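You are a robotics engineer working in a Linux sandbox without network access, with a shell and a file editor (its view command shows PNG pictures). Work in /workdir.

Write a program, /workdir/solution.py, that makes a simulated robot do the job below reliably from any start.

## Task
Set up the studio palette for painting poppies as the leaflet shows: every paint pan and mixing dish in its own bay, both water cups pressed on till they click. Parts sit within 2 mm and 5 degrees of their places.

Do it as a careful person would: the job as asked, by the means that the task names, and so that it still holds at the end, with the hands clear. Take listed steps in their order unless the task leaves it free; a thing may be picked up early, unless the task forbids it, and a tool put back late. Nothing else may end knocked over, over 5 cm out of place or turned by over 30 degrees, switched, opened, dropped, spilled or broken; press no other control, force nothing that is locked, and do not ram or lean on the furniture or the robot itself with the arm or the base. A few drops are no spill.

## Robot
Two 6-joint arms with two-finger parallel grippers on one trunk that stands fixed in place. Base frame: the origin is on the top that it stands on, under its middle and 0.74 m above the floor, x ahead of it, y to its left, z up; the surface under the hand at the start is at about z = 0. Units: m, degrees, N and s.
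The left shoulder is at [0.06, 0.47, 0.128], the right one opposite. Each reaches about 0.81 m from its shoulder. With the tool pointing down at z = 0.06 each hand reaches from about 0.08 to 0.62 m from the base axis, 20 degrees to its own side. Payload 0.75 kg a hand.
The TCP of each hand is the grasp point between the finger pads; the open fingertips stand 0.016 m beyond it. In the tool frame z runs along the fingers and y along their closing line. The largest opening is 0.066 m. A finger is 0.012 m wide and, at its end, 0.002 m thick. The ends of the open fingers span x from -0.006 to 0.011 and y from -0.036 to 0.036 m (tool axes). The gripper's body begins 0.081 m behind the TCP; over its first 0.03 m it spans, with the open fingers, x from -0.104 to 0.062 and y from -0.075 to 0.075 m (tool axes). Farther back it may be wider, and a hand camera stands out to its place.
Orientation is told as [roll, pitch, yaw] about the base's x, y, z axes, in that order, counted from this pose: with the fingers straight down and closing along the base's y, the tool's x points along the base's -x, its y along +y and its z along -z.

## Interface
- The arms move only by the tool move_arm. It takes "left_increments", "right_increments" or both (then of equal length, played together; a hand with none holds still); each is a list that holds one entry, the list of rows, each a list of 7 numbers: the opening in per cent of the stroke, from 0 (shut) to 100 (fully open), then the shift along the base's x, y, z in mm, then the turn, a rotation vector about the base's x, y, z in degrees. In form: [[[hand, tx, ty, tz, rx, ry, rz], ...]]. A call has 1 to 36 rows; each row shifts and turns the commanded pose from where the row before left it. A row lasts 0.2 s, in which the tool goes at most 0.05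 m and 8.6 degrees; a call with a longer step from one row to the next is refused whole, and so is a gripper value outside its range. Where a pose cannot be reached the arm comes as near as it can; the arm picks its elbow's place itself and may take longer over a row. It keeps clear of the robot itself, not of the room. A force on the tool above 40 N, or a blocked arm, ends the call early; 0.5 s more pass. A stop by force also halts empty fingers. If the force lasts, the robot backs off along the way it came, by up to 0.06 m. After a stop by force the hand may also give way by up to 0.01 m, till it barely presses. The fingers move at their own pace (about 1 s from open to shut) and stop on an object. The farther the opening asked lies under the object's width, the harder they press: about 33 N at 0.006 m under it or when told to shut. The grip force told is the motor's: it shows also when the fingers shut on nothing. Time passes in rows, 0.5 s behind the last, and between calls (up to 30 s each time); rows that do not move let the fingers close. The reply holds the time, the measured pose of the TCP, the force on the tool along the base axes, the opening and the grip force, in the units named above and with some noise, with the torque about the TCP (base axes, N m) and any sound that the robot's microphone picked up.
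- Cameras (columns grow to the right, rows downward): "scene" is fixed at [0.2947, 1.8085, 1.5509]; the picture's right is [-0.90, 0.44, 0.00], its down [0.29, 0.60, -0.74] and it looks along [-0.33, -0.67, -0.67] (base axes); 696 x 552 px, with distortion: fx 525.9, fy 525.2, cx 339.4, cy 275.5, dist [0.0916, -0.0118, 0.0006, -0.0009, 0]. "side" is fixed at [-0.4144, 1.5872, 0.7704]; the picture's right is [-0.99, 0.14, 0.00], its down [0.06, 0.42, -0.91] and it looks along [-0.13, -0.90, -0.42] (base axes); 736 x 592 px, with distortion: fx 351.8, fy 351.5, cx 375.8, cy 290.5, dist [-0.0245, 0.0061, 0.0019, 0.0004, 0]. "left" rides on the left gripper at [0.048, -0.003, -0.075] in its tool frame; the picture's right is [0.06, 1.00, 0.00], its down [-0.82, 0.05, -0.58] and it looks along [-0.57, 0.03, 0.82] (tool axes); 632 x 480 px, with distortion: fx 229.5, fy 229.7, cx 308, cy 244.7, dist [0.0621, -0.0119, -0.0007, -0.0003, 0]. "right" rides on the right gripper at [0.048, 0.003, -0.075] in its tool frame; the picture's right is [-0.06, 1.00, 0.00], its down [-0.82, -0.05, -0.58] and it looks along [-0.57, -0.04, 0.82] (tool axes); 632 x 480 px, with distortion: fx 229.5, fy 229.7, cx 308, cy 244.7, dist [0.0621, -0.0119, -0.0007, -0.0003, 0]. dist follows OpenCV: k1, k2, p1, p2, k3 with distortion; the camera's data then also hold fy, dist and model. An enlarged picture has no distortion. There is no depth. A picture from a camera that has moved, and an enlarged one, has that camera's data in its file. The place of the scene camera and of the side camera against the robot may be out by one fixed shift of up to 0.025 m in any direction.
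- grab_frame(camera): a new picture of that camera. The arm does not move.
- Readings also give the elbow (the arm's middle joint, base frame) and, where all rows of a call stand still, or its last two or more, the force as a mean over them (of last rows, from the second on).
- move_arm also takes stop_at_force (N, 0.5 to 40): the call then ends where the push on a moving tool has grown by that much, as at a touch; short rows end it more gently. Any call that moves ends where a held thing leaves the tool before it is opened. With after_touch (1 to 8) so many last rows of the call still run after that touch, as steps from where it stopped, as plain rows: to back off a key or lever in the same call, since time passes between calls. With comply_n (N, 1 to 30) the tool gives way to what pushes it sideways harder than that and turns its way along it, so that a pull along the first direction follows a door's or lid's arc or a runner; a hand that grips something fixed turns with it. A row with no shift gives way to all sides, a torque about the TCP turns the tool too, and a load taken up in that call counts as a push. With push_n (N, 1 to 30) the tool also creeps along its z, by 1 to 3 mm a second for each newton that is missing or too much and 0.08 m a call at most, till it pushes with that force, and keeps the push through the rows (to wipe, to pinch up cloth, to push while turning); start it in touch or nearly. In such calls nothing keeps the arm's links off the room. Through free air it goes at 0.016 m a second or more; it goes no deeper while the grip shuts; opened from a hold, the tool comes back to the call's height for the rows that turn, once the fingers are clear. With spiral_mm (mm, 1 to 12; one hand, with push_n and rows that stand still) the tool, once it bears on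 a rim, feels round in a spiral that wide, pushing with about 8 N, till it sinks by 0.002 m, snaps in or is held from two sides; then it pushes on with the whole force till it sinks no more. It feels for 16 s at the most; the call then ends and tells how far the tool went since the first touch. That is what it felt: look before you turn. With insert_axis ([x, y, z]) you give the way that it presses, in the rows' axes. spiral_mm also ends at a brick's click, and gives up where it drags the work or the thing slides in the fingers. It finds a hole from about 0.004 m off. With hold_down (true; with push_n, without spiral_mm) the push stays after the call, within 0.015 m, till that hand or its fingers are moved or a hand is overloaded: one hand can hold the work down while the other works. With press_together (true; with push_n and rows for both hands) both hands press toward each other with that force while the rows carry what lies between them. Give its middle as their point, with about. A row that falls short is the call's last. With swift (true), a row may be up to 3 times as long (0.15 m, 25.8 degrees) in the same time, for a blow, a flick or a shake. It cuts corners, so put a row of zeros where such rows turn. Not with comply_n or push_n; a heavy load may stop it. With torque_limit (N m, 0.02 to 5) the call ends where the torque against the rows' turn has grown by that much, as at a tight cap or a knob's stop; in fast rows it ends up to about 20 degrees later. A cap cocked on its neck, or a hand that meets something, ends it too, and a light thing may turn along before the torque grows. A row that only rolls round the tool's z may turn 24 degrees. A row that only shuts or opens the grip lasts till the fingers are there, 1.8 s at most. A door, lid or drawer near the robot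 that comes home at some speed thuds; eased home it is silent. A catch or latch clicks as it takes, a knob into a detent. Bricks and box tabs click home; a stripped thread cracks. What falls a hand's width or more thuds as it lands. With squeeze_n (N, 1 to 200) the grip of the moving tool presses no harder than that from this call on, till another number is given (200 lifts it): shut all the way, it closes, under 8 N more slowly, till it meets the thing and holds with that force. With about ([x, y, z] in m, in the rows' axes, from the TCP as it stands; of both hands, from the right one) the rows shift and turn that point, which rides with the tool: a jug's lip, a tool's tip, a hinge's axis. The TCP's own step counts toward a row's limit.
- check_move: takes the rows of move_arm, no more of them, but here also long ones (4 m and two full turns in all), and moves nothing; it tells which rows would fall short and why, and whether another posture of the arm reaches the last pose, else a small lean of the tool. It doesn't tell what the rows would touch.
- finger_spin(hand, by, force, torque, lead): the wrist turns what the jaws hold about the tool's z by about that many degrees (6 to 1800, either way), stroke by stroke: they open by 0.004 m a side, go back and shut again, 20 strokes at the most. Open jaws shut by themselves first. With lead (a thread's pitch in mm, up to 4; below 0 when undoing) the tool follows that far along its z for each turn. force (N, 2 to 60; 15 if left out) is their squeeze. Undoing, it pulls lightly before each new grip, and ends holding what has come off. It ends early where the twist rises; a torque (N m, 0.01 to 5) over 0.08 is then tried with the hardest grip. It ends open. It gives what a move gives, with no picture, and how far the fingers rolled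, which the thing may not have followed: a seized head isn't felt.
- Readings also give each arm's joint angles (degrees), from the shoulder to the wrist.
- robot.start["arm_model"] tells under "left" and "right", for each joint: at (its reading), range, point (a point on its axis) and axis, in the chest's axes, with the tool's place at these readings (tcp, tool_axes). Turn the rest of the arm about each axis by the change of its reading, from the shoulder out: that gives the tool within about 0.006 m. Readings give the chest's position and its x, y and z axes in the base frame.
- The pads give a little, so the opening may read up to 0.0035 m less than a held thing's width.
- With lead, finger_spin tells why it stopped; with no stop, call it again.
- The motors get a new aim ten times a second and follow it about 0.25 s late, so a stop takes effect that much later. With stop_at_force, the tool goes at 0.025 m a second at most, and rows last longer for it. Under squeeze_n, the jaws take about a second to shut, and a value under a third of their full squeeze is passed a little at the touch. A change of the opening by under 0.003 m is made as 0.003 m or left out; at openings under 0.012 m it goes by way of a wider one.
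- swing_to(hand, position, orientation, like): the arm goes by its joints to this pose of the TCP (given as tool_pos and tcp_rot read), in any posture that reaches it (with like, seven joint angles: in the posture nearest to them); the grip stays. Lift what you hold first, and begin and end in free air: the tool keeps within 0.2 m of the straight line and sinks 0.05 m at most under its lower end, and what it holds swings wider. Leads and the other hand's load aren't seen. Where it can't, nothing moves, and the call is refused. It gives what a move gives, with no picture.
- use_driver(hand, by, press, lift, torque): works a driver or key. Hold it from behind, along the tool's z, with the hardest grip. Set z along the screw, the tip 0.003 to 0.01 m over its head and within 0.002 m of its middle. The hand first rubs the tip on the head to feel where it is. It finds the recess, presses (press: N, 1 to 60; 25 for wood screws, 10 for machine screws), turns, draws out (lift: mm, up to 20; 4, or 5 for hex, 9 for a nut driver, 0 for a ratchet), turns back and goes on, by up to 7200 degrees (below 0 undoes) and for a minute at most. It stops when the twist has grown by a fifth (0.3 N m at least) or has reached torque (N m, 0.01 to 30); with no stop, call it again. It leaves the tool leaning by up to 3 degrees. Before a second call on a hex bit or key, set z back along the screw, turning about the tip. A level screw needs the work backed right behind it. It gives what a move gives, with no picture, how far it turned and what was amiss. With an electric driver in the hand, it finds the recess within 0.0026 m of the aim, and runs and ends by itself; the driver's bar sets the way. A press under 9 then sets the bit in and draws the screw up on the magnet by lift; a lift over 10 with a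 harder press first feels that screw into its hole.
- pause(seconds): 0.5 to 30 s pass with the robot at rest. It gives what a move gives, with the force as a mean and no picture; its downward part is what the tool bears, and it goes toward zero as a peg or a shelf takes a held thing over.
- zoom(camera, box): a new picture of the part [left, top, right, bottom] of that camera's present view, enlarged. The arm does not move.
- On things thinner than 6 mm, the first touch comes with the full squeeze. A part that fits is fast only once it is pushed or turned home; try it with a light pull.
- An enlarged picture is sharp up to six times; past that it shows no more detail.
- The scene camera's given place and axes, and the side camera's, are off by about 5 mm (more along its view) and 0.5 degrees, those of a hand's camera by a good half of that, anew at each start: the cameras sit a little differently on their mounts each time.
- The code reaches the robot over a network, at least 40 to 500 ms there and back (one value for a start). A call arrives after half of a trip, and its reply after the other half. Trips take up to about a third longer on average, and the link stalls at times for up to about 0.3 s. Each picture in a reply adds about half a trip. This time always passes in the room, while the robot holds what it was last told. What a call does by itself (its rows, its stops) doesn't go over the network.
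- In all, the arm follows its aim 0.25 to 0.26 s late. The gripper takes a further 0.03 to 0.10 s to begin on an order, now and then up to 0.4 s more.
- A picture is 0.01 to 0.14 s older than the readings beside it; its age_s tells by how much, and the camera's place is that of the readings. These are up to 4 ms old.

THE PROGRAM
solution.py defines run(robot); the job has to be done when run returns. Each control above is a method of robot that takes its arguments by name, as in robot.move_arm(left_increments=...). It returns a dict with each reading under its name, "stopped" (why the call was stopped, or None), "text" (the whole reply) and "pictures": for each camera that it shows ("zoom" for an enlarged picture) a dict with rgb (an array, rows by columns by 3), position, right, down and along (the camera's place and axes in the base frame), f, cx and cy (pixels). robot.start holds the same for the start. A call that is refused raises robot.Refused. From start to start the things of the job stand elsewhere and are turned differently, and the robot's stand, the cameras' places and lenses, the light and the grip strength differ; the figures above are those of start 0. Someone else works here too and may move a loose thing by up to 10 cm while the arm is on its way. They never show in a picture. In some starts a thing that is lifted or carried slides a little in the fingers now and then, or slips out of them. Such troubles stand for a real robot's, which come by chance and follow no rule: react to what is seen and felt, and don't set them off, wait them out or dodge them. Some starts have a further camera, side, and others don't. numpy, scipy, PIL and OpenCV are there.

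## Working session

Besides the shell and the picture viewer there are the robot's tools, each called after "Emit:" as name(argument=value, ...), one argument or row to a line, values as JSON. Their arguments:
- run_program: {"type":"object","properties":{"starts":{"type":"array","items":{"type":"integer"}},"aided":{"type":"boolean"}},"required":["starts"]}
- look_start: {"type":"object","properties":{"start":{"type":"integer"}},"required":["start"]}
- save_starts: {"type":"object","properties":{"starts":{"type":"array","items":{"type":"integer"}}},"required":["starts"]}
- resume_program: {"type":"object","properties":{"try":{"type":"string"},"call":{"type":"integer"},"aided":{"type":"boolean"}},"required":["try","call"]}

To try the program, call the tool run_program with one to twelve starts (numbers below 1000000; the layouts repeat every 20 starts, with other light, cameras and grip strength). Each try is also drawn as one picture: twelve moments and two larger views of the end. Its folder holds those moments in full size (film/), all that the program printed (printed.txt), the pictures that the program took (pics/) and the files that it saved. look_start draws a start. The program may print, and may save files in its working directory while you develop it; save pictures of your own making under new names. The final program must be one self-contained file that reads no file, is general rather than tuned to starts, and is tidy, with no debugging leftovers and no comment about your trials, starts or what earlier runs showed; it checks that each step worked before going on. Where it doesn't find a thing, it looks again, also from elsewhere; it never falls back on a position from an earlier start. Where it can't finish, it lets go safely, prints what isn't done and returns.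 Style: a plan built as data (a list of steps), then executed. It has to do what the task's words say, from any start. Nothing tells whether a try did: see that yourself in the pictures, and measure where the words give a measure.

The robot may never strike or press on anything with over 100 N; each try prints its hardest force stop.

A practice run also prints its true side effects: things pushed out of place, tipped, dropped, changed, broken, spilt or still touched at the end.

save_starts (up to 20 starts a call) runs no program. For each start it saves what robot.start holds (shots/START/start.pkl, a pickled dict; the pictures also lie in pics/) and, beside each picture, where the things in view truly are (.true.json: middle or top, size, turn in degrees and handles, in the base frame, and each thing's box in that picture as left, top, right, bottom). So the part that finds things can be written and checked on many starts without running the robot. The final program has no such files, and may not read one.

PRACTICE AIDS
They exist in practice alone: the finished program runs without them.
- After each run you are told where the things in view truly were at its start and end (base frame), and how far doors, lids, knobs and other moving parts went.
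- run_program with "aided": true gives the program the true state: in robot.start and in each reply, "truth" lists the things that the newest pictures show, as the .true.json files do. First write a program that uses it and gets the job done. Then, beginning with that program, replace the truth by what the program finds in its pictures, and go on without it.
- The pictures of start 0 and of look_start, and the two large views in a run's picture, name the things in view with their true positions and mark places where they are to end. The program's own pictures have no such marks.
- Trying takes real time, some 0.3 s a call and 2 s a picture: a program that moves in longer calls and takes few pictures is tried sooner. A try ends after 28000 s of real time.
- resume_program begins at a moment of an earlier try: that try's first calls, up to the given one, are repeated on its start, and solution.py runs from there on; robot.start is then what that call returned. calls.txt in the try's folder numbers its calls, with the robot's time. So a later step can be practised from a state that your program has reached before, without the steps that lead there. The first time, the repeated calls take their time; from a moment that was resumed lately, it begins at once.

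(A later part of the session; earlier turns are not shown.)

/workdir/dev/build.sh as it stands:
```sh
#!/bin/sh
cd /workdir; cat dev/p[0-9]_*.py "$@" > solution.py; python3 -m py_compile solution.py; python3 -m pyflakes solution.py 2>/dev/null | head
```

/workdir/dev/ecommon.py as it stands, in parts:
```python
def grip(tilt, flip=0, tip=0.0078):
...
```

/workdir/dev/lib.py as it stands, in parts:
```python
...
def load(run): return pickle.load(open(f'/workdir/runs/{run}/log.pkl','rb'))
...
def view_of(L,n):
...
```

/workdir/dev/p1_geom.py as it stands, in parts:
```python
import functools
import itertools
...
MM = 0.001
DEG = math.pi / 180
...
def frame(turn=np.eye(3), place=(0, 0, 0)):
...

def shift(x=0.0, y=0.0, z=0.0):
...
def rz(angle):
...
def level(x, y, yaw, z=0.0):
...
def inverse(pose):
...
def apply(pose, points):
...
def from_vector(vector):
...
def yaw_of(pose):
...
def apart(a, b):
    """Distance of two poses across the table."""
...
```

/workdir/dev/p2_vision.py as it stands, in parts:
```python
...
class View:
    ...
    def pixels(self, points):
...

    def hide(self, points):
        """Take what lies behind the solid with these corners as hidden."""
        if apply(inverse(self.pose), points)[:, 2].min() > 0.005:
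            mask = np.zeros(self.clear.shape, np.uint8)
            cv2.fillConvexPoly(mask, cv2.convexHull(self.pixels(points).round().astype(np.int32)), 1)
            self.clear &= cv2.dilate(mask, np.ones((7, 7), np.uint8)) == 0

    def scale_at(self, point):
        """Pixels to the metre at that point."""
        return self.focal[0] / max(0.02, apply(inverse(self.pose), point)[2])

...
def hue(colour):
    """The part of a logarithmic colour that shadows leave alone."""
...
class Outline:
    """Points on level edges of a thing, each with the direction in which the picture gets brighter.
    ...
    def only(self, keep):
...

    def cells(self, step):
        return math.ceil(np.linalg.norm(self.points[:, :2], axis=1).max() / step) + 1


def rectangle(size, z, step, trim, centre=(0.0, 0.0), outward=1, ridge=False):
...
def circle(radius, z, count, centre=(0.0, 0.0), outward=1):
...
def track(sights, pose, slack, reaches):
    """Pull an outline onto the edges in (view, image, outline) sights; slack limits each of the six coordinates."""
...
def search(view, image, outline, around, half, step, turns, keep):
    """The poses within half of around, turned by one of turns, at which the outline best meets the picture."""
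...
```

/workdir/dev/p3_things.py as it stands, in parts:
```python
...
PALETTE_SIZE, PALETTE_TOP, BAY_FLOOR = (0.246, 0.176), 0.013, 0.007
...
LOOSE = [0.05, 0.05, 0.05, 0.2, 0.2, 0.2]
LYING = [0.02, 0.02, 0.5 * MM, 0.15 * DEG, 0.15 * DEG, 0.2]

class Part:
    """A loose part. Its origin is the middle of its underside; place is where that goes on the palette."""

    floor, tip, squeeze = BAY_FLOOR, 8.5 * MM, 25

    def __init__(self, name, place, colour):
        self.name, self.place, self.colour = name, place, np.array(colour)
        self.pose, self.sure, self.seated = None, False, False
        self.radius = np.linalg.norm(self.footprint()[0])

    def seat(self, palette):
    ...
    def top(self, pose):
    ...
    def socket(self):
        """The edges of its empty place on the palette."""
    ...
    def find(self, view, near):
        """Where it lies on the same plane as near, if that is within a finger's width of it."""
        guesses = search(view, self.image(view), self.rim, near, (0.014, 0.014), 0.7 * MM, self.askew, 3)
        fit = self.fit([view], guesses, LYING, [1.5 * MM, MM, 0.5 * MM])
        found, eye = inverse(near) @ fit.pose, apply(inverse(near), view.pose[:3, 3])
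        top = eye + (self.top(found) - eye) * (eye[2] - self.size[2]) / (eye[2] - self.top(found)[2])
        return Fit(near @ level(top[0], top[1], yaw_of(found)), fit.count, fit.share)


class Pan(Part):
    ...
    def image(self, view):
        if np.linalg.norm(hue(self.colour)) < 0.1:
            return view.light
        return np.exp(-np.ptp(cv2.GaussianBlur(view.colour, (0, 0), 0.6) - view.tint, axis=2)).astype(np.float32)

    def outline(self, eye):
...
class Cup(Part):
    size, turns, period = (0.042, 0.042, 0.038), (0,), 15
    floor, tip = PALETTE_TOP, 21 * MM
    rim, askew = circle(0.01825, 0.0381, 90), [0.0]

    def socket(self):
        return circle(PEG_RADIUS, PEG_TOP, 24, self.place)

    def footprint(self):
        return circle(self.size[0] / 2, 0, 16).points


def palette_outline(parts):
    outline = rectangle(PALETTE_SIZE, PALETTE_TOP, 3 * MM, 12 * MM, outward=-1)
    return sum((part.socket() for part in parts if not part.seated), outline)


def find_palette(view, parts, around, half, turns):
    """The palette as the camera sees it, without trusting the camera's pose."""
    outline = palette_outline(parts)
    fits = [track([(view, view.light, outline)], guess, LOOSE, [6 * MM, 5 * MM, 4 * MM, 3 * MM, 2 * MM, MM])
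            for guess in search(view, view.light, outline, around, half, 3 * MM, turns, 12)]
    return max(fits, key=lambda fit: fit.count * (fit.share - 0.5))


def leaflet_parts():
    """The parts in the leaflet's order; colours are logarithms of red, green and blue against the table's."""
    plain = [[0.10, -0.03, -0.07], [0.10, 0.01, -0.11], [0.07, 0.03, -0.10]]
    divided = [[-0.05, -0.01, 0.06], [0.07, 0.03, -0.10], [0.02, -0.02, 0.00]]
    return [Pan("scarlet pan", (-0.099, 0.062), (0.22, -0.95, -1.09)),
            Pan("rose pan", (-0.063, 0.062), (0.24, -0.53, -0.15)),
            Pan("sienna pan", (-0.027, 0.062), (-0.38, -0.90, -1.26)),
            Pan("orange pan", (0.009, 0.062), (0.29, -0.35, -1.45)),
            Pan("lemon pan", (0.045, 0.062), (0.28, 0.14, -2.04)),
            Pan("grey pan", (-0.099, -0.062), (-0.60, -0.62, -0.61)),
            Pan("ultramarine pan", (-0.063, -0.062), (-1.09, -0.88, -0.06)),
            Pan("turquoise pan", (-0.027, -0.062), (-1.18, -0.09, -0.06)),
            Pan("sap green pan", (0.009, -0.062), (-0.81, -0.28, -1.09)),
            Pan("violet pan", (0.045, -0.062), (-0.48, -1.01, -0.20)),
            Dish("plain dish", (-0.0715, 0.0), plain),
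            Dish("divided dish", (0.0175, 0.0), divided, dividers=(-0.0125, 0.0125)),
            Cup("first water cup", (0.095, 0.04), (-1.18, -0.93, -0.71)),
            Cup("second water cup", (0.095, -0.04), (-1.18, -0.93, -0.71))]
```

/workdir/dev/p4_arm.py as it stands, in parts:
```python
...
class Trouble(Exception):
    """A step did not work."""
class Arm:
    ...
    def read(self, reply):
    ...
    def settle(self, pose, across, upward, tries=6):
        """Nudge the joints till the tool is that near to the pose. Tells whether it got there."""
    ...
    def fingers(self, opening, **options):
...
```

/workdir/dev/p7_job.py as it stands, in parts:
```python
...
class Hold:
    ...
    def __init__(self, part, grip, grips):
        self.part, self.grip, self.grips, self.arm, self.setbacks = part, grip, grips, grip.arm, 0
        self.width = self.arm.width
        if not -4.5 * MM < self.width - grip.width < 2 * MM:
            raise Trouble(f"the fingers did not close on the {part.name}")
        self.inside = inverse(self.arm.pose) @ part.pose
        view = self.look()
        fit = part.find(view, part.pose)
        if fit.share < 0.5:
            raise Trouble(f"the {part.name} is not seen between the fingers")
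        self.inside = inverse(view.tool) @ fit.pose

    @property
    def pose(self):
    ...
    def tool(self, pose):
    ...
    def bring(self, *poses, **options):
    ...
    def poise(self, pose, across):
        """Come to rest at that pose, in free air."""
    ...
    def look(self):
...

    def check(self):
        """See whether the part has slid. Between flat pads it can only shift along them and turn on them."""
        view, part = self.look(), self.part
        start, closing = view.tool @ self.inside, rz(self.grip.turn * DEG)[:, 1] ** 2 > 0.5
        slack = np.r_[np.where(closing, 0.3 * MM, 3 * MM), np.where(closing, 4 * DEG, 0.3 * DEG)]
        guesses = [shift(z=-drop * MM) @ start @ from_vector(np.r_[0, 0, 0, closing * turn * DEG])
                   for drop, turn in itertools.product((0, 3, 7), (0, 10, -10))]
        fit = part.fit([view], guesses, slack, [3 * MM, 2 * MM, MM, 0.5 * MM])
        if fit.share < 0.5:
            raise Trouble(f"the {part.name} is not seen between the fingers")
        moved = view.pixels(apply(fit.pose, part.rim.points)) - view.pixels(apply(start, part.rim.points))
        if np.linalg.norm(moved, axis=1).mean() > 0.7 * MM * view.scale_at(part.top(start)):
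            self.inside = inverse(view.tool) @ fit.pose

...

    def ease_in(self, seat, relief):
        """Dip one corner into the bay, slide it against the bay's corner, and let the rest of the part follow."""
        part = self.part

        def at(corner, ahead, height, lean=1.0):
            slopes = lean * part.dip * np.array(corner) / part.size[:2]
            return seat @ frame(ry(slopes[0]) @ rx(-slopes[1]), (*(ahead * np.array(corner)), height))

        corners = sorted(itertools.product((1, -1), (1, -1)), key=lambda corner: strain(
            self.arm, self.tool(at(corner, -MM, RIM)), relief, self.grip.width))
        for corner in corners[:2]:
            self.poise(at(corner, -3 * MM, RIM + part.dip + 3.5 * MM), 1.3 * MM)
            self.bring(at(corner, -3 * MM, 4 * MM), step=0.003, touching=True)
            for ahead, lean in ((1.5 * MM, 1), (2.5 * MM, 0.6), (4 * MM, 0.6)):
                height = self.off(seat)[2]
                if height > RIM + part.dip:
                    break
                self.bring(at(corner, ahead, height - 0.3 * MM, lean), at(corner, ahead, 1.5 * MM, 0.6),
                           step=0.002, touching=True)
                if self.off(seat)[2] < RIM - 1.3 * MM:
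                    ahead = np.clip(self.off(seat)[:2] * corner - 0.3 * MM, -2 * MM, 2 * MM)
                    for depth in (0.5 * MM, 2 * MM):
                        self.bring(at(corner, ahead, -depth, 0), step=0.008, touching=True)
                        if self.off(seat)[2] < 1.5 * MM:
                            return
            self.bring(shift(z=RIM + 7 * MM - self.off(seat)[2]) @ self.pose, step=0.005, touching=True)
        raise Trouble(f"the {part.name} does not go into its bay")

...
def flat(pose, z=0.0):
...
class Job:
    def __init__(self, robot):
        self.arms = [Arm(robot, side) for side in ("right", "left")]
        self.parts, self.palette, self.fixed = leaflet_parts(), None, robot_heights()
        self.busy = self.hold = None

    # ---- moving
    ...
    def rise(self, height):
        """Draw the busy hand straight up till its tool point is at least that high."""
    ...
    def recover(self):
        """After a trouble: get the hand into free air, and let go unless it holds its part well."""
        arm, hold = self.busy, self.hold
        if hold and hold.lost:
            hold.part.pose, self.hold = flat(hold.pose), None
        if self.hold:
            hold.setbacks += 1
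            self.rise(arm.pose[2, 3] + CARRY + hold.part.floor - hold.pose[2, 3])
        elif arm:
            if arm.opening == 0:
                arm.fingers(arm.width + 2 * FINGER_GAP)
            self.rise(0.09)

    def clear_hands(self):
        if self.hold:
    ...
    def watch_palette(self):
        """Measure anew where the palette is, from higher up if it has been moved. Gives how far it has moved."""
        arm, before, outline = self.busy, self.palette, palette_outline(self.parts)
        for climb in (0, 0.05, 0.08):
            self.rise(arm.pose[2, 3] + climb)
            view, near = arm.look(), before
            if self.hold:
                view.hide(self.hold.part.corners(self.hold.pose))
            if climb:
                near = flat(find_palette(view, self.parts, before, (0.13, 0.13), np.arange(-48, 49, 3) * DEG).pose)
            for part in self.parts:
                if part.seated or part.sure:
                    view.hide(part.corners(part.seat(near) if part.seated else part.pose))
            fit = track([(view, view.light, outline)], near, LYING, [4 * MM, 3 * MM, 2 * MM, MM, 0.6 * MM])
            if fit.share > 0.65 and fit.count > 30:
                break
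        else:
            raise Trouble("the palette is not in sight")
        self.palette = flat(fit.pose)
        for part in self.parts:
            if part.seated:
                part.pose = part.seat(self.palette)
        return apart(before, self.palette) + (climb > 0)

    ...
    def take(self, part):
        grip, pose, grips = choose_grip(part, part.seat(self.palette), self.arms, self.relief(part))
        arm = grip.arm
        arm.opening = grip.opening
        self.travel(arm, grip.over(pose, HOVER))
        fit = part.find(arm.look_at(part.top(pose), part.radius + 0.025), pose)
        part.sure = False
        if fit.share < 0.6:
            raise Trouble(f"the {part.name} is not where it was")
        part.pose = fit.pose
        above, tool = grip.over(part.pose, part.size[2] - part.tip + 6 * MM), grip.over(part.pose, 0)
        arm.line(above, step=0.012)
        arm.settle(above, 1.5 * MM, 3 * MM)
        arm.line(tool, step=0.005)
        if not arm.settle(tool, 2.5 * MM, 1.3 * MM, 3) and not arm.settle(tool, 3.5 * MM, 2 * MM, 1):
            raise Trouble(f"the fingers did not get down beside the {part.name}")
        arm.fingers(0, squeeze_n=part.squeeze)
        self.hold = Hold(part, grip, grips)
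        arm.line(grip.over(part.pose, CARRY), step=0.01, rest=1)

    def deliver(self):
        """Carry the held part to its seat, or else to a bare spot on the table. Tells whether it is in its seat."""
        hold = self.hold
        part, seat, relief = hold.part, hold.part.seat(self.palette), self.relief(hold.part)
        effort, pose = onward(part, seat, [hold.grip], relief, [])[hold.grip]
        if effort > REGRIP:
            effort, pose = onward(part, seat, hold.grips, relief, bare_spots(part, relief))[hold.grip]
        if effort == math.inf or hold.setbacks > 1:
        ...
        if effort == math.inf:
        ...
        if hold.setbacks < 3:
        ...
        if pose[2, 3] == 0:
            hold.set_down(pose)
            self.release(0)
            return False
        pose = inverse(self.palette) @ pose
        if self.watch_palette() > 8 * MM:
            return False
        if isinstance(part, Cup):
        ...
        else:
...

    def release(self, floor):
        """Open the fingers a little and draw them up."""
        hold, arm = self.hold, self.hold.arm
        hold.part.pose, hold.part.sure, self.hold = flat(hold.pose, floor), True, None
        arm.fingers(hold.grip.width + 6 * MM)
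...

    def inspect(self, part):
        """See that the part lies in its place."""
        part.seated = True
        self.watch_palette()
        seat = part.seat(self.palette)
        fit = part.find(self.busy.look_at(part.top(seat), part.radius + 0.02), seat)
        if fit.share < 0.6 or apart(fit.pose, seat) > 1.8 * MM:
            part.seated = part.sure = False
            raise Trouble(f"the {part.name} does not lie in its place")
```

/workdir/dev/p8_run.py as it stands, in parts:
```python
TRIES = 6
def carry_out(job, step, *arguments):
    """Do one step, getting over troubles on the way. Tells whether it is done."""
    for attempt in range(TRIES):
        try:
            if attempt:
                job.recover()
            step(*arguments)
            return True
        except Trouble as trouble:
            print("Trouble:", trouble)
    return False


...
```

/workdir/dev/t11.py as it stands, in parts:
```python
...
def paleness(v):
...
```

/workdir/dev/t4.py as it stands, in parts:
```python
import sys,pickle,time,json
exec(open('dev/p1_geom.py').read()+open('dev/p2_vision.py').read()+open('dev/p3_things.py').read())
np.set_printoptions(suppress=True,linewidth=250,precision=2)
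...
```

View /workdir/v/a.png

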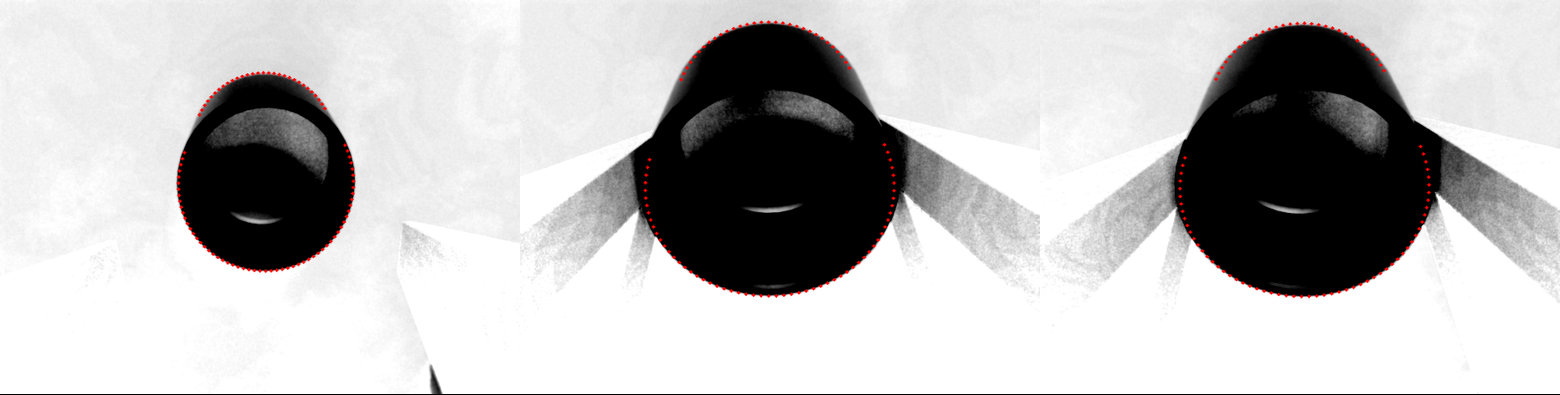

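```bash
cd /workdir; python3 - <<'E'
p='dev/p2_vision.py'; s=open(p).read()
a=s.index('    def hide('); b=s.index('    def scale_at')
s=s[:a]+'''    def without(self, solids):
        """The same view, with what lies behind the solids with these corners taken as hidden."""
        view, mask = copy.copy(self), np.zeros(self.clear.shape, np.uint8)
        for corners in solids:
            if apply(inverse(self.pose), corners)[:, 2].min() > 0.005:
                cv2.fillConvexPoly(mask, cv2.convexHull(self.pixels(corners).round().astype(np.int32)), 1)
        view.clear = self.clear & (cv2.dilate(mask, np.ones((7, 7), np.uint8)) == 0)
        return view

'''+s[b:]
s=s.replace('''    def cells(self, step):''','''    def moved(self, pose):
        return Outline(apply(pose, self.points), self.normals @ pose[:3, :3].T, self.ridges)

    def cells(self, step):''')
open(p,'w').write(s)
p='dev/p1_geom.py'; s=open(p).read(); s=s.replace("import functools","import copy\nimport functools"); open(p,'w').write(s)

p='dev/p3_things.py'; s=open(p).read()
s=s.replace("fit = self.fit([view], guesses, LYING, [1.5 * MM, MM, 0.5 * MM])","fit = self.fit([view], [near, *guesses], LYING, [1.5 * MM, MM, 0.5 * MM])")
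s=s.replace("level(top[0], top[1], yaw_of(found))","level(top[0], top[1], yaw_of(found) * any(self.askew))")
s=s.replace('''    rim, askew = circle(0.01825, 0.0381, 90), [0.0]
''','''    rim, askew = circle(0.021, 0.0373, 90), [0.0]

    def image(self, view):
        colour = cv2.GaussianBlur(view.colour, (0, 0), 0.6) - view.tint
        return np.clip(colour[..., 0] - colour[..., 2], -0.3, 0).astype(np.float32)

    def outline(self, eye):
        """Its silhouette: the far side of the rim and the near side of the foot."""
        toward = ((eye - self.rim.points) * self.rim.normals).sum(1) / np.linalg.norm(eye[:2])
        return self.rim.only(toward < 0) + circle(0.021, 0.7 * MM, 90).only(toward > 0.35)
''')
a=s.index('def palette_outline('); b=s.index('def leaflet_parts(')
s=s[:a]+'''def palette_outline(parts):
    outline = rectangle(PALETTE_SIZE, PALETTE_TOP, 3 * MM, 12 * MM, outward=-1)
    return sum((part.socket() for part in parts if not part.seated), outline)


def paint_outlines(parts):
    """The edges of the paint in the seated pans, in the palette's frame."""
    return [part.rim.only(slice(0, None, 3)).moved(part.seat(np.eye(4)))
            for part in parts if part.seated and isinstance(part, Pan)]


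def palette_sights(view, parts, palette):
    """What shows where the palette is: its own edges, where no part hides them, and the paint in its pans."""
    solids = [part.corners(part.seat(palette) if part.seated else part.pose) for part in parts if part.seated or part.sure]
    sights, paints = [(view.without(solids), view.light, palette_outline(parts))], paint_outlines(parts)
    return sights + [(view, paleness(view), sum(paints[1:], paints[0]))] if paints else sights


def find_palette(view, parts, around, half, turns):
    """The palette as the camera sees it, without trusting the camera's pose."""
    outline = sum(paint_outlines(parts), palette_outline(parts))
    fits = [track([(view, view.light, outline)], guess, LOOSE, [6 * MM, 5 * MM, 4 * MM, 3 * MM, 2 * MM, MM])
            for guess in search(view, view.light, outline, around, half, 3 * MM, turns, 12)]
    return max(fits, key=lambda fit: fit.count * (fit.share - 0.5))


'''+s[b:]
s=s.replace('''        if np.linalg.norm(hue(self.colour)) < 0.1:
            return view.light
        return np.exp(-np.ptp(cv2.GaussianBlur(view.colour, (0, 0), 0.6) - view.tint, axis=2)).astype(np.float32)
''','''        return view.light if np.linalg.norm(hue(self.colour)) < 0.1 else paleness(view)
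''')
s=s.replace('''class Part:
''','''def paleness(view):
    return np.exp(-np.ptp(cv2.GaussianBlur(view.colour, (0, 0), 0.6) - view.tint, axis=2)).astype(np.float32)


class Part:
''')
open(p,'w').write(s)

p='dev/p7_job.py'; s=open(p).read()
s=s.replace('''        if fit.share < 0.5:
            raise Trouble(f"the {part.name} is not seen between the fingers")
        self.inside = inverse(view.tool) @ fit.pose

    @property''','''        if fit.share < 0.45:
            raise Trouble(f"the {part.name} is not seen between the fingers")
        self.inside = self.seen = inverse(view.tool) @ fit.pose
        self.seen = inverse(view.tool) @ self.sighted(view, 0).pose

    @property''')
a=s.index('    def check(self):'); b=s.index('    def ease_in(')
s=s[:a]+'''    def sighted(self, view, turn):
        """Fit the part as it can slide between flat pads: along them, and turning on them by about turn."""
        start, closing = view.tool @ self.seen, rz(self.grip.turn * DEG)[:, 1] ** 2 > 0.5
        slack = np.r_[np.where(closing, 0.3 * MM, 3 * MM), np.where(closing, turn / 3 + 0.01 * DEG, 0.2 * DEG)]
        guesses = [shift(z=-drop * MM) @ start @ from_vector(np.r_[0, 0, 0, closing * angle])
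                   for drop in (0, 3, 7) for angle in sorted({0, turn, -turn}, key=abs)]
        return self.part.fit([view], guesses, slack, [3 * MM, 2 * MM, MM, 0.5 * MM])

    def check(self):
        """See whether the part has slid in the fingers."""
        view = self.look()
        straight, turned = self.sighted(view, 0), self.sighted(view, 12 * DEG)
        fit = turned if turned.share > straight.share + 0.2 else straight
        if fit.share < 0.45:
            raise Trouble(f"the {self.part.name} is not seen between the fingers")
        slide = inverse(view.tool @ self.seen) @ fit.pose
        if np.linalg.norm(slide[:3, 3]) > 1.2 * MM or fit is turned:
            self.inside, self.seen = self.inside @ slide, self.seen @ slide

    def set_down(self, pose):
        """Lower the part onto the table. Tells whether it got as low as it should."""
        self.poise(shift(z=8 * MM) @ pose, 3 * MM)
        self.bring(pose, step=0.003)
        return self.arm.settle(self.tool(pose), 8 * MM, 2 * MM, 1)

'''+s[b:]
a=s.index('        arm, before, outline = self.busy'); b=s.index('            if fit.share > 0.65 and fit.count > 30')
s=s[:a]+'''        arm, before = self.busy, self.palette
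        for climb in (0, 0.05, 0.08):
            self.rise(arm.pose[2, 3] + climb)
            view, near = arm.look().without([self.hold.part.corners(self.hold.pose)] if self.hold else []), before
            if climb:
                near = flat(find_palette(view, self.parts, before, (0.13, 0.13), np.arange(-48, 49, 3) * DEG).pose)
            fit = track(palette_sights(view, self.parts, near), near, LYING, [4 * MM, 3 * MM, 2 * MM, MM, 0.6 * MM])
'''+s[b:]
s=s.replace("if fit.share > 0.65 and fit.count > 30","if fit.share > 0.6 and fit.count > 60")
s=s.replace('''            hold.set_down(pose)
            self.release(0)
            return False''','''            self.release(0, hold.set_down(pose))
            return False''')
s=s.replace('''    def release(self, floor):''','''    def release(self, floor, sure=True):''').replace("= flat(hold.pose, floor), True, None","= flat(hold.pose, floor), sure, None")
open(p,'w').write(s)

p='dev/p8_run.py'; s=open(p).read()
s=s.replace('''    for attempt in range(TRIES):
        try:
            if attempt:
                job.recover()
            step(*arguments)
            return True
        except Trouble as trouble:
            print("Trouble:", trouble)
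''','''    for _ in range(TRIES):
        try:
            if job.troubled:
                job.recover()
            step(*arguments)
            return True
        except Trouble as trouble:
            job.troubled = True
            print("Trouble:", trouble)
''')
open(p,'w').write(s)
p='dev/p7_job.py'; s=open(p).read()
s=s.replace("        self.busy = self.hold = None\n","        self.busy, self.hold, self.troubled = None, None, False\n")
s=s.replace("            self.rise(0.09)\n","            self.rise(0.09)\n        self.troubled = False\n")
open(p,'w').write(s)
E
cat > dev/t24.py <<'E'
exec(open('dev/lib.py').read())
for run in sys.argv[1:]:
    L=load(run); out=[]
    for e in L:
        if e['name']=='view' and 'watch_palette' in e['by']:
            v=view_of(L,e['n']); parts=leaflet_parts()
            for p,(pose,s) in zip(parts,e['parts']): p.seated=s; p.pose=pose; p.sure=pose is not None
            if e['hold']:
                p=[p for p in parts if p.name==e['hold'][0]][0]; p.sure=False; v=v.without([p.corners(v.tool@e['hold'][1])])
            near=e['palette']; S=palette_sights(v,parts,near); f=track(S,near,LYING,[4*MM,3*MM,2*MM,MM,.6*MM])
            out.append(f"{e['n']}:{f.count}/{f.share:.2f}/{apart(f.pose,near)/MM:.1f}")
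            if len(out)>34: break
    print(run,' '.join(out))
E
python3 dev/t24.py 017_start8 017_start3 017_start6
```

```text
017_start8 87:420/0.97/0.1 94:540/0.94/0.2 105:434/0.91/0.4 112:597/0.95/0.1 123:373/0.92/0.5 131:503/0.95/0.0 143:386/0.88/0.4 150:501/0.91/0.2 161:380/0.91/0.3 174:498/0.94/0.1 185:385/0.91/0.4 192:526/0.92/0.2 203:256/0.93/0.4 214:360/0.86/0.1 226:398/0.88/0.7 233:504/0.92/0.4 244:348/0.82/0.3 251:440/0.87/0.3 264:231/0.81/0.2 271:323/0.85/0.1 283:410/0.80/0.4 295:492/0.85/0.1 307:217/0.76/0.2 309:198/0.87/0.1 311:196/0.99/0.3 314:222/0.25/0.5 316:190/0.44/0.7 318:217/0.53/0.8 321:224/0.25/0.3 323:195/0.46/0.3 325:210/0.52/0.2 328:202/0.26/0.4 330:180/0.41/0.4 332:209/0.56/0.1 335:208/0.23/0.6
017_start3 87:278/0.96/0.5 95:347/0.97/0.3 110:287/1.00/0.2 118:383/1.00/0.2 130:374/0.94/0.3 137:511/0.93/0.4 148:404/0.97/0.3 156:532/0.89/0.3 169:268/0.88/0.5 176:365/0.91/0.2 189:331/0.96/0.8 199:441/0.85/0.3 212:419/0.82/0.1 220:561/0.86/0.8 233:393/0.85/0.1 242:503/0.86/0.4 254:330/0.78/0.3 262:433/0.82/0.2 274:376/0.80/0.4 283:462/0.83/0.3 295:430/0.71/1.0 304:493/0.78/0.4 316:218/0.73/0.7 325:272/0.74/0.2
017_start6 87:309/0.95/0.5 94:371/0.99/0.1 106:501/0.94/0.7 113:602/0.94/0.2 124:408/0.88/0.2 132:546/0.91/0.1 145:453/0.91/0.5 155:455/0.90/0.1
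```

```bash
cd /workdir; python3 - <<'E'
p='dev/p3_things.py'; s=open(p).read()
s=s.replace('''        self.pose, self.sure, self.seated = None, False, False
''','''        self.pose, self.sure, self.seated, self.on_palette = None, False, False, self.seat(np.eye(4))
''')
s=s.replace('''def paint_outlines(parts):
    """The edges of the paint in the seated pans, in the palette's frame."""
    return [part.rim.only(slice(0, None, 3)).moved(part.seat(np.eye(4)))
            for part in parts if part.seated and isinstance(part, Pan)]
''','''def paint_outlines(view, parts, palette):
    """The edges of the paint in the seated pans, in the palette's frame."""
    return [part.outline(apply(inverse(palette @ part.on_palette), view.pose[:3, 3])).only(slice(0, None, 3))
            .moved(part.on_palette) for part in parts if part.seated and isinstance(part, Pan)]
''')
s=s.replace("palette_outline(parts))], paint_outlines(parts)","palette_outline(parts))], paint_outlines(view, parts, palette)")
s=s.replace("sum(paint_outlines(parts), palette_outline(parts))","sum(paint_outlines(view, parts, around), palette_outline(parts))")
open(p,'w').write(s)
p='dev/p7_job.py'; s=open(p).read()
s=s.replace('''        part.seated = True
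        self.watch_palette()
''','''        self.watch_palette()
''')
s=s.replace('''            part.seated = part.sure = False
            raise Trouble(f"the {part.name} does not lie in its place")
''','''            part.sure = False
            raise Trouble(f"the {part.name} does not lie in its place")
        part.seated, part.on_palette = True, inverse(self.palette) @ fit.pose
''')
open(p,'w').write(s)
E
sh dev/build.sh dev/hooks.py
```

```text
(no output)
```

Emit:
run_program(
  starts=[8,6,3,10],
  aided=true,
)

```text
start 8: the program ran to its end; ended at 861 s after 460 calls; force stops 0; side effects: none; picture: runs/018_start8/film.png
truly, at the start (base frame, m): studio palette middle [0.376, -0.011, 0.01], turned -90.0 degrees; scarlet paint pan middle [0.187, -0.064, 0.008], turned -152.0 degrees; rose paint pan middle [0.207, 0.007, 0.008], turned -20.0 degrees; sienna paint pan middle [0.496, 0.249, 0.008], turned -100.0 degrees; orange paint pan middle [0.456, -0.399, 0.008], turned 104.0 degrees; lemon paint pan middle [0.099, 0.119, 0.008], turned 73.0 degrees; grey paint pan middle [0.148, -0.312, 0.008], turned -99.0 degrees; ultramarine paint pan middle [0.361, -0.241, 0.008], turned -118.0 degrees; turquoise paint pan middle [0.237, 0.334, 0.008], turned 4.0 degrees; sap green paint pan middle [0.241, 0.199, 0.008], turned 138.0 degrees; violet paint pan middle [0.113, -0.135, 0.008], turned -17.0 degrees; plain mixing dish middle [0.332, 0.271, 0.008], turned 58.0 degrees; divided mixing dish middle [0.433, -0.29, 0.008], turned -96.0 degrees; clip-on water cup middle [0.196, -0.149, 0.019], turned -93.0 degrees; clip-on water cup middle [0.221, 0.073, 0.019], turned 174.0 degrees; palette leaflet middle [0.593, -0.034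, 0.133], turned -89.0 degrees
truly, at the end (base frame, m): studio palette middle [0.375, -0.011, 0.01], turned -90.0 degrees; scarlet paint pan middle [0.437, 0.088, 0.015], turned 90.0 degrees; rose paint pan middle [0.437, 0.052, 0.015], turned 90.0 degrees; sienna paint pan middle [0.437, 0.016, 0.015], turned -90.0 degrees; orange paint pan middle [0.438, -0.02, 0.015], turned -89.0 degrees; lemon paint pan middle [0.438, -0.056, 0.015], turned 90.0 degrees; grey paint pan middle [0.314, 0.087, 0.015], turned 90.0 degrees; ultramarine paint pan middle [0.313, 0.052, 0.015], turned -90.0 degrees; turquoise paint pan middle [0.313, 0.015, 0.015], turned -90.0 degrees; sap green paint pan middle [0.314, -0.021, 0.015], turned -90.0 degrees; violet paint pan middle [0.314, -0.056, 0.015], turned 90.0 degrees; plain mixing dish middle [0.375, 0.06, 0.015], turned -90.0 degrees; divided mixing dish middle [0.376, -0.028, 0.015], turned -90.0 degrees; clip-on water cup middle [0.335, -0.106, 0.032], turned -109.0 degrees; clip-on water cup middle [0.415, -0.106, 0.032], turned 16.0 degrees; medium poppy stem middle [0.396, 0.452, 0.076], turned -90.0 degrees
 104   SLID rose pan [1.7 -0.3 -1.5 0.0 -0.0 -0.0] w 35.20
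Trouble: the first water cup does not click
 347   SLID first water cup [2.8 0.2 7.1 -0.1 -13.4 -0.0] w 40.00
Trouble: the first water cup does not find its peg
 460 END seated 14 pics 131 t 861.30 real 651.31 MB 474 cpu 53.05

start 6: the program ran to its end; ended at 1022 s after 493 calls; force stops 3, the hardest at 40 N; side effects: none; picture: runs/018_start6/film.png
truly, at the start (base frame, m): studio palette middle [0.309, 0.02, 0.01], turned -2.0 degrees; scarlet paint pan middle [0.329, -0.165, 0.008], turned 46.0 degrees; rose paint pan middle [0.454, 0.371, 0.008], turned -101.0 degrees; sienna paint pan middle [0.193, 0.261, 0.008], turned 97.0 degrees; orange paint pan middle [0.402, -0.245, 0.008], turned -84.0 degrees; lemon paint pan middle [0.238, 0.169, 0.008], turned 146.0 degrees; grey paint pan middle [0.147, -0.326, 0.008], turned -175.0 degrees; ultramarine paint pan middle [0.189, -0.153, 0.008], turned -139.0 degrees; turquoise paint pan middle [0.35, 0.352, 0.008], turned 124.0 degrees; sap green paint pan middle [0.449, 0.296, 0.008], turned -11.0 degrees; violet paint pan middle [0.332, -0.229, 0.008], turned 130.0 degrees; plain mixing dish middle [0.458, 0.194, 0.008], turned -1.0 degrees; divided mixing dish middle [0.509, -0.351, 0.008], turned 137.0 degrees; clip-on water cup middle [0.608, 0.266, 0.019], turned 155.0 degrees; clip-on water cup middle [0.145, -0.22, 0.019], turned 140.0 degrees; palette leaflet middle [0.642, -0.015, 0.133], turned -90.0 degrees
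truly, at the end (base frame, m): studio palette middle [0.162, -0.07, 0.01], turned -7.0 degrees; scarlet paint pan middle [0.071, 0.003, 0.015], turned 173.0 degrees; rose paint pan middle [0.107, -0.002, 0.015], turned -7.0 degrees; sienna paint pan middle [0.142, -0.006, 0.015], turned -7.0 degrees; orange paint pan middle [0.178, -0.01, 0.015], turned 173.0 degrees; lemon paint pan middle [0.215, -0.014, 0.015], turned -7.0 degrees; grey paint pan middle [0.057, -0.12, 0.015], turned 173.0 degrees; ultramarine paint pan middle [0.092, -0.125, 0.015], turned 173.0 degrees; turquoise paint pan middle [0.127, -0.129, 0.015], turned 173.0 degrees; sap green paint pan middle [0.163, -0.133, 0.015], turned -7.0 degrees; violet paint pan middle [0.2, -0.137, 0.015], turned -7.0 degrees; plain mixing dish middle [0.091, -0.062, 0.015], turned -7.0 degrees; divided mixing dish middle [0.179, -0.072, 0.015], turned -7.0 degrees; clip-on water cup middle [0.261, -0.042, 0.032], turned -161.0 degrees; clip-on water cup middle [0.252, -0.121, 0.032], turned 7.0 degrees; medium poppy stem middle [0.446, 0.452, 0.076], turned -90.0 degrees
 passed its limit at 40 N (the readings are from after the stop); the commanded pose is now the measured one
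Not done: put the second water cup in its place
 487 STOPPED stopped in row 4 (right hand): the force on the tool passed its limit at 40 N (the readings are from after the stop); the commanded pose is now the measured one t: 1004.1 | left_tool_pos: [0.3299, 0.4375, 0.305] | left_tcp_rot: [-0.9, -1.3, -1.9] | left_force: [-0.5, 0.4, -0.2] | left_wrist_torque: [0.03, -0.02, -0.03] | left_gripper_width: 0.0479 | left_grasp_force: 0.2 | left_joint angles: [6.3, -15.8, 0.0, 92.0, 0.8, 102.5, 4.5] | left_elbow: [0.0359, 0.4732, 0.4331] | ri
Trouble: stopped in row 4 (right hand): the force on the tool passed its limit at 40 N (the readings are from after the stop); the commanded pose is now the measured one
 488 STOPPED stopped in row 14 (right hand): the arm was blocked; the commanded pose is now the measured one t: 1007.8 | left_tool_pos: [0.3299, 0.4375, 0.305] | left_tcp_rot: [-0.9, -1.3, -1.9] | left_force: [1.2, -0.4, -0.2] | left_wrist_torque: [-0.02, 0.01, -0.03] | left_gripper_width: 0.0479 | left_grasp_force: 0.1 | left_joint angles: [6.3, -15.8, 0.0, 92.0, 0.8, 102.5, 4.5] | left_elbow: [0.0359, 0.4732, 0.4331] | ri
Trouble: stopped in row 14 (right hand): the arm was blocked; the commanded pose is now the measured one
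 489 STOPPED stopped in row 7 (right hand): the arm was blocked; the commanded pose is now the measured one t: 1010.1 | left_tool_pos: [0.3299, 0.4375, 0.305] | left_tcp_rot: [-0.9, -1.3, -1.9] | left_force: [0.3, 0.4, 0.3] | left_wrist_torque: [-0.02, 0.02, -0.01] | left_gripper_width: 0.0479 | left_grasp_force: 0.0 | left_joint angles: [6.3, -15.8, 0.0, 92.0, 0.8, 102.5, 4.5] | left_elbow: [0.0359, 0.4732, 0.4331] | righ
Trouble: stopped in row 7 (right hand): the arm was blocked; the commanded pose is now the measured one
 490 STOPPED stopped in row 6 (right hand): the held thing left the tool; the commanded pose is now the measured one t: 1012.8 | left_tool_pos: [0.3299, 0.4375, 0.305] | left_tcp_rot: [-0.9, -1.3, -1.9] | left_force: [0.6, 0.1, 0.1] | left_wrist_torque: [0.0, -0.02, -0.03] | left_gripper_width: 0.0479 | left_grasp_force: 0.0 | left_joint angles: [6.3, -15.8, 0.0, 92.0, 0.8, 102.5, 4.5] | left_elbow: [0.0359, 0.4732, 0.4331] | right
Trouble: stopped in row 6 (right hand): the held thing left the tool; the commanded pose is now the measured one
 493 END seated 13 pics 145 t 1021.80 real 761.37 MB 482 cpu 63.73

start 3: the program ran to its end; ended at 1233 s after 545 calls; force stops 0; side effects: none; picture: runs/018_start3/film.png
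truly, at the start (base frame, m): studio palette middle [0.195, -0.014, 0.01], turned -170.0 degrees; scarlet paint pan middle [0.287, -0.343, 0.008], turned -169.0 degrees; rose paint pan middle [0.471, -0.021, 0.008], turned 9.0 degrees; sienna paint pan middle [0.453, 0.126, 0.008], turned -10.0 degrees; orange paint pan middle [0.385, 0.012, 0.008], turned 136.0 degrees; lemon paint pan middle [0.496, 0.215, 0.008], turned -148.0 degrees; grey paint pan middle [0.49, -0.142, 0.008], turned -148.0 degrees; ultramarine paint pan middle [0.411, -0.266, 0.008], turned 173.0 degrees; turquoise paint pan middle [0.134, 0.199, 0.008], turned -45.0 degrees; sap green paint pan middle [0.228, 0.177, 0.008], turned -129.0 degrees; violet paint pan middle [0.284, -0.435, 0.008], turned 123.0 degrees; plain mixing dish middle [0.346, 0.367, 0.008], turned -20.0 degrees; divided mixing dish middle [0.512, -0.293, 0.008], turned 164.0 degrees; clip-on water cup middle [0.411, -0.097, 0.019], turned 9.0 degrees; clip-on water cup middle [0.354, -0.193, 0.019], turned -55.0 degrees; palette leaflet middle [0.642, -0.011, 0.133], turned -92.0 degrees
truly, at the end (base frame, m): studio palette middle [0.196, -0.012, 0.01], turned -169.0 degrees; scarlet paint pan middle [0.305, -0.055, 0.015], turned 11.0 degrees; rose paint pan middle [0.27, -0.061, 0.015], turned -169.0 degrees; sienna paint pan middle [0.235, -0.068, 0.015], turned 11.0 degrees; orange paint pan middle [0.199, -0.075, 0.015], turned -169.0 degrees; lemon paint pan middle [0.164, -0.082, 0.015], turned 11.0 degrees; grey paint pan middle [0.281, 0.067, 0.015], turned 11.0 degrees; ultramarine paint pan middle [0.246, 0.061, 0.015], turned -169.0 degrees; turquoise paint pan middle [0.211, 0.053, 0.015], turned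 11.0 degrees; sap green paint pan middle [0.176, 0.047, 0.015], turned 11.0 degrees; violet paint pan middle [0.14, 0.04, 0.015], turned 11.0 degrees; plain mixing dish middle [0.267, 0.002, 0.015], turned -169.0 degrees; divided mixing dish middle [0.179, -0.016, 0.015], turned -169.0 degrees; clip-on water cup middle [0.411, -0.098, 0.019], turned 9.0 degrees; clip-on water cup middle [0.11, -0.07, 0.032], turned -77.0 degrees; medium poppy stem middle [0.446, 0.452, 0.076], turned -90.0 degrees
Trouble: the rose pan does not go into its bay
Trouble: the rose pan does not go into its bay
 222   SLID orange pan [1.2 -0.6 -3.1 0.0 0.0 0.0] w 35.00
 401   SLID divided dish [-0.8 -0.0 1.3 0.0 -0.0 0.1] w 54.90
Trouble: the second water cup is not seen between the fingers
Trouble: the second water cup is not where it was
Trouble: the second water cup is not where it was
Trouble: the second water cup is not where it was
Trouble: the second water cup is not where it was
Trouble: the second water cup is not where it was
Not done: put the second water cup in its place
 545 END seated 13 pics 152 t 1233.10 real 828.65 MB 454 cpu 66.74

start 10: the program ran to its end; ended at 849 s after 397 calls; force stops 0; side effects: none; picture: runs/018_start10/film.png
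truly, at the start (base frame, m): studio palette middle [0.427, -0.051, 0.01], turned -97.0 degrees; scarlet paint pan middle [0.142, -0.28, 0.008], turned 56.0 degrees; rose paint pan middle [0.246, 0.116, 0.008], turned 68.0 degrees; sienna paint pan middle [0.335, 0.184, 0.008], turned -175.0 degrees; orange paint pan middle [0.183, -0.214, 0.008], turned -132.0 degrees; lemon paint pan middle [0.226, 0.016, 0.008], turned -112.0 degrees; grey paint pan middle [0.285, -0.29, 0.008], turned -117.0 degrees; ultramarine paint pan middle [0.275, -0.114, 0.008], turned 138.0 degrees; turquoise paint pan middle [0.195, 0.186, 0.008], turned -81.0 degrees; sap green paint pan middle [0.288, 0.356, 0.008], turned 28.0 degrees; violet paint pan middle [0.197, -0.113, 0.008], turned 146.0 degrees; plain mixing dish middle [0.612, 0.279, 0.008], turned 38.0 degrees; divided mixing dish middle [0.542, -0.34, 0.008], turned -105.0 degrees; clip-on water cup middle [0.478, 0.233, 0.019], turned -34.0 degrees; clip-on water cup middle [0.367, -0.239, 0.019], turned 66.0 degrees; palette leaflet middle [0.642, -0.015, 0.133], turned -90.0 degrees
truly, at the end (base frame, m): studio palette middle [0.425, -0.051, 0.01], turned -98.0 degrees; scarlet paint pan middle [0.5, 0.038, 0.015], turned -98.0 degrees; rose paint pan middle [0.495, 0.002, 0.015], turned 82.0 degrees; sienna paint pan middle [0.49, -0.033, 0.015], turned 82.0 degrees; orange paint pan middle [0.485, -0.068, 0.015], turned 82.0 degrees; lemon paint pan middle [0.481, -0.104, 0.015], turned 82.0 degrees; grey paint pan middle [0.377, 0.055, 0.015], turned 82.0 degrees; ultramarine paint pan middle [0.372, 0.02, 0.015], turned -98.0 degrees; turquoise paint pan middle [0.368, -0.016, 0.015], turned -98.0 degrees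; sap green paint pan middle [0.363, -0.052, 0.015], turned -98.0 degrees; violet paint pan middle [0.358, -0.087, 0.015], turned -98.0 degrees; plain mixing dish middle [0.435, 0.019, 0.015], turned -98.0 degrees; divided mixing dish middle [0.422, -0.068, 0.015], turned -98.0 degrees; clip-on water cup middle [0.451, -0.151, 0.032], turned 97.0 degrees; clip-on water cup middle [0.372, -0.14, 0.032], turned -16.0 degrees; medium poppy stem middle [0.446, 0.452, 0.076], turned -90.0 degrees
 231   SLID turquoise pan [0.6 -0.0 -2.3 -0.0 0.0 0.0] w 35.00
Trouble: the violet pan is not where it was
 353   SLID first water cup [-0.3 -0.0 -2.9 -0.1 0.0 -0.0] w 39.80
 367   SLID first water cup [0.1 -0.0 -5.4 0.0 -0.0 0.0] w 39.80
 397 END seated 14 pics 134 t 848.60 real 587.94 MB 474 cpu 69.72
```

```bash
cd /workdir; sed -n '/grip first/,$p' runs/018_start6/trace.txt | grep -v "settle True" | head -90 | cut -c1-130
```

```text
 345 grip first water cup left -12 42.00 True [604.0 270.0 0.0 0.0 0.0 120.0]
 348    fit first water cup 74 1.00 [-1.0 -2.6 -0.0 -0.0 -0.0 -0.5]
 352    fit first water cup 82 0.80 [0.4 0.6 0.0 0.0 -0.0 -0.1]
 352    fit first water cup 80 0.85 [-0.1 -0.0 0.6 0.0 0.0 -0.0]
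 352   held [-1.1 1.0 1.5 -0.4 -0.0 -0.1] w 40.80
 356    fit first water cup 81 0.88 [0.1 -0.0 -0.3 0.0 0.0 0.0]
 356    fit first water cup 81 0.89 [-0.2 0.0 -0.2 0.0 0.5 -0.0]
 357    palette 332 0.86 [0.2 0.3 0.2 0.0 0.1 0.2]
 358    bring [0.9 -0.4 -0.9] [-0.2 -0.1 0.1] z 9.07 F [-0.2 -1.5 2.7]
 360    bring [-0.2 1.1 1.2] [0.2 -0.1 -0.1] z 1.24 F [0.9 -1.9 5.9]
 361    load 10 [-0.1 -0.1 -0.4] F [3.6 -5.1 15.6] w 40.60
 362    load 15 [-0.1 -0.1 -0.5] F [-0.5 -0.2 16.1] w 40.60
 363    load 20 [-0.6 -0.1 -0.6] F [9.4 -13.2 13.6] w 40.60
 364    load 25 [-1.0 0.5 -1.4] F [3.1 -3.9 14.7] w 40.60
 365 heard snap
 365    load 30 [-2.4 1.0 -3.7] F [7.7 -8.7 17.7] w 40.20
 369    palette 349 0.91 [-0.5 0.8 0.4 -0.0 0.2 0.4]
 370    fit first water cup 81 1.00 [-0.3 -0.1 -0.0 0.0 0.0 -1.1]
 370 grip second water cup right 10 42.00 True [150.0 -222.0 0.0 0.0 0.0 165.0]
 373    fit second water cup 78 0.56 [4.1 -1.3 0.3 -0.0 -0.0 -13.7]
 373 TROUBLE the second water cup is not where it was
 381 found 1 of 1 in 4 []
 381 grip second water cup right 10 42.00 True [144.0 -220.0 0.0 0.0 0.0 165.0]
 383    fit second water cup 79 0.76 [-1.4 -0.9 -0.5 -0.1 -0.1 7.4]
 387    fit second water cup 59 0.68 [-0.1 1.3 -0.1 0.0 -0.0 -1.2]
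 387    fit second water cup 56 0.86 [-2.1 0.0 1.6 0.1 -0.0 0.0]
 387   held [0.4 -1.2 -0.6 0.1 -0.1 0.1] w 40.70
 390    fit second water cup 56 0.86 [0.1 -0.1 -0.0 0.1 -0.0 0.0]
 390    fit second water cup 57 0.86 [0.7 -0.0 0.4 -0.0 -4.1 0.0]
 391    palette 116 0.88 [-0.3 0.3 0.2 0.3 0.1 -0.2]
 392    bring [-0.4 -0.9 -0.3] [-0.2 -0.0 -0.3] z 9.71 F [1.3 1.3 4.1]
 396    bring [1.4 -0.5 1.0] [-0.0 -0.3 -0.4] z 1.04 F [2.2 3.6 7.6]
 397    load 10 [0.3 0.1 -0.2] F [4.2 6.0 16.9] w 40.30
 398    load 15 [0.2 -0.1 -1.4] F [-0.3 -0.9 17.3] w 40.20
 399    load 20 [-0.2 -0.2 -1.5] F [-1.7 -2.0 13.4] w 40.10
 400    load 25 [-0.3 -0.3 -1.7] F [11.3 13.3 19.6] w 40.10
 401    load 30 [-1.2 -0.7 -2.2] F [-0.4 -2.2 20.3] w 40.00
 402    load 35 [-1.2 -0.8 -2.6] F [-2.5 -4.2 24.0] w 39.80
 403 TROUBLE the second water cup does not click
 406    fit second water cup 61 0.66 [1.4 -0.1 2.1 0.1 -0.0 0.0]
 406    fit second water cup 62 0.82 [2.9 -0.0 2.9 -0.1 -8.3 -0.0]
 406   SLID second water cup [1.4 -0.1 2.1 0.1 -0.0 0.0] w 39.80
 407    palette 120 0.86 [-0.3 -0.2 0.1 0.2 0.1 0.0]
 408    bring [-0.8 -0.6 -0.7] [-0.0 0.2 -0.2] z 9.29 F [1.2 0.8 4.8]
 416    settle False [-0.5 -1.3 0.2]
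 417    bring [1.8 -0.6 1.8] [0.1 -0.6 0.0] z 1.75 F [2.1 1.2 6.0]
 418    load 10 [-0.1 -0.4 -0.9] F [0.0 0.8 14.0] w 39.80
 419    load 15 [-0.0 -0.2 -1.0] F [1.9 2.2 16.7] w 39.80
 420    load 20 [-0.2 -0.4 -1.0] F [10.1 12.5 16.8] w 39.80
 421    load 25 [-0.1 -0.3 -1.0] F [-0.1 -1.7 13.7] w 39.80
 422    load 30 [-0.1 -0.5 -1.1] F [12.8 16.9 24.1] w 39.80
 423    load 35 [0.0 -0.5 -1.1] F [0.0 -0.6 22.9] w 39.80
 424 TROUBLE the second water cup does not click
 427    fit second water cup 55 0.65 [0.5 -0.0 -1.7 0.0 -0.0 0.0]
 427    fit second water cup 62 0.92 [1.8 0.0 -0.3 -0.2 -9.7 -0.0]
 427   SLID second water cup [1.8 0.0 -0.3 -0.2 -9.7 -0.0] w 39.80
 428    bring [0.2 0.3 -0.1] [0.3 -0.0 0.3] z -5.05 F [-2.7 -9.1 -0.6]
 429    bring [1.3 -0.6 2.2] [0.1 -0.3 -0.2] z -10.80 F [0.3 1.1 9.8]
 430    settle False [1.2 0.3 2.2]
 442 found 1 of 1 in 5 []
 442 grip second water cup right 10 42.00 True [140.0 -112.0 0.0 0.0 0.0 45.0]
 444    fit second water cup 78 0.56 [0.6 0.9 -0.0 0.0 0.0 2.2]
 444 TROUBLE the second water cup is not where it was
 454 found 1 of 1 in 5 []
 454 grip second water cup right 10 42.00 True [140.0 -112.0 0.0 0.0 0.0 45.0]
 456    fit second water cup 78 0.69 [0.5 1.0 -0.0 0.0 0.0 2.7]
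 460    fit second water cup 68 0.79 [2.4 -0.4 -0.5 -0.0 0.0 0.9]
 460    fit second water cup 68 0.78 [1.0 -0.0 -1.0 -0.0 0.0 0.0]
 460   held [3.3 -1.5 1.8 -0.1 -0.1 0.2] w 39.80
 463    fit second water cup 55 0.80 [-3.9 -0.0 2.7 0.1 -0.0 0.0]
 463    fit second water cup 55 0.87 [-3.6 -0.0 3.1 -0.1 -3.6 0.0]
 463   SLID second water cup [-3.9 -0.0 2.7 0.1 -0.0 0.0] w 39.80
 464    palette 125 0.82 [0.3 0.2 0.0 -0.1 -0.3 -0.0]
 465    bring [-0.3 -0.0 -0.4] [0.1 0.3 0.1] z 9.65 F [0.7 1.8 4.1]
 466    bring [-0.1 -0.6 3.6] [-0.1 0.0 0.1] z 3.55 F [4.0 4.6 11.9]
 467    bring [-1.3 -0.5 -2.5] [-0.1 0.5 0.1] z 7.51 F [-11.8 -16.7 -1.1]
 471    bring [2.5 0.3 8.7] [-0.0 -0.8 0.3] z 8.70 F [-0.5 -0.1 13.7]
 472    bring [0.5 -0.0 -0.1] [0.1 0.0 0.2] z 9.87 F [9.9 13.6 -4.2]
 473    bring [1.9 -0.5 3.5] [0.1 -0.6 -0.3] z 3.50 F [4.0 4.3 8.3]
 474    load 10 [-0.0 -0.1 -0.1] F [3.3 3.7 16.8] w 39.80
 475    load 15 [0.1 0.0 -0.2] F [-5.1 -8.9 18.1] w 39.80
 476    load 20 [-0.9 -0.7 -0.1] F [8.4 11.5 15.5] w 39.80
 477    load 25 [-0.8 -0.7 -0.1] F [-7.2 -10.4 22.6] w 39.80
 478    load 30 [-1.0 -1.1 -0.4] F [1.2 1.1 27.8] w 39.80
 479 STOPPED stopped in row 4 (right hand): the force on the tool passed its limit at 40 N (the readings are from after the stop);
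 479 heard snap
 479 TROUBLE stopped in row 4 (right hand): the force on the tool passed its limit at 40 N (the readings are from after the stop);
 480    MISS right [-0.7 0.9 -10.8] [0.3 1.4 -0.6 -0.4 0.2 -0.4]
 482    fit second water cup 61 0.69 [2.1 0.1 -1.1 0.0 -0.0 0.0]
 482    fit second water cup 61 0.79 [2.6 0.1 1.9 -0.3 -13.1 -0.0]
```

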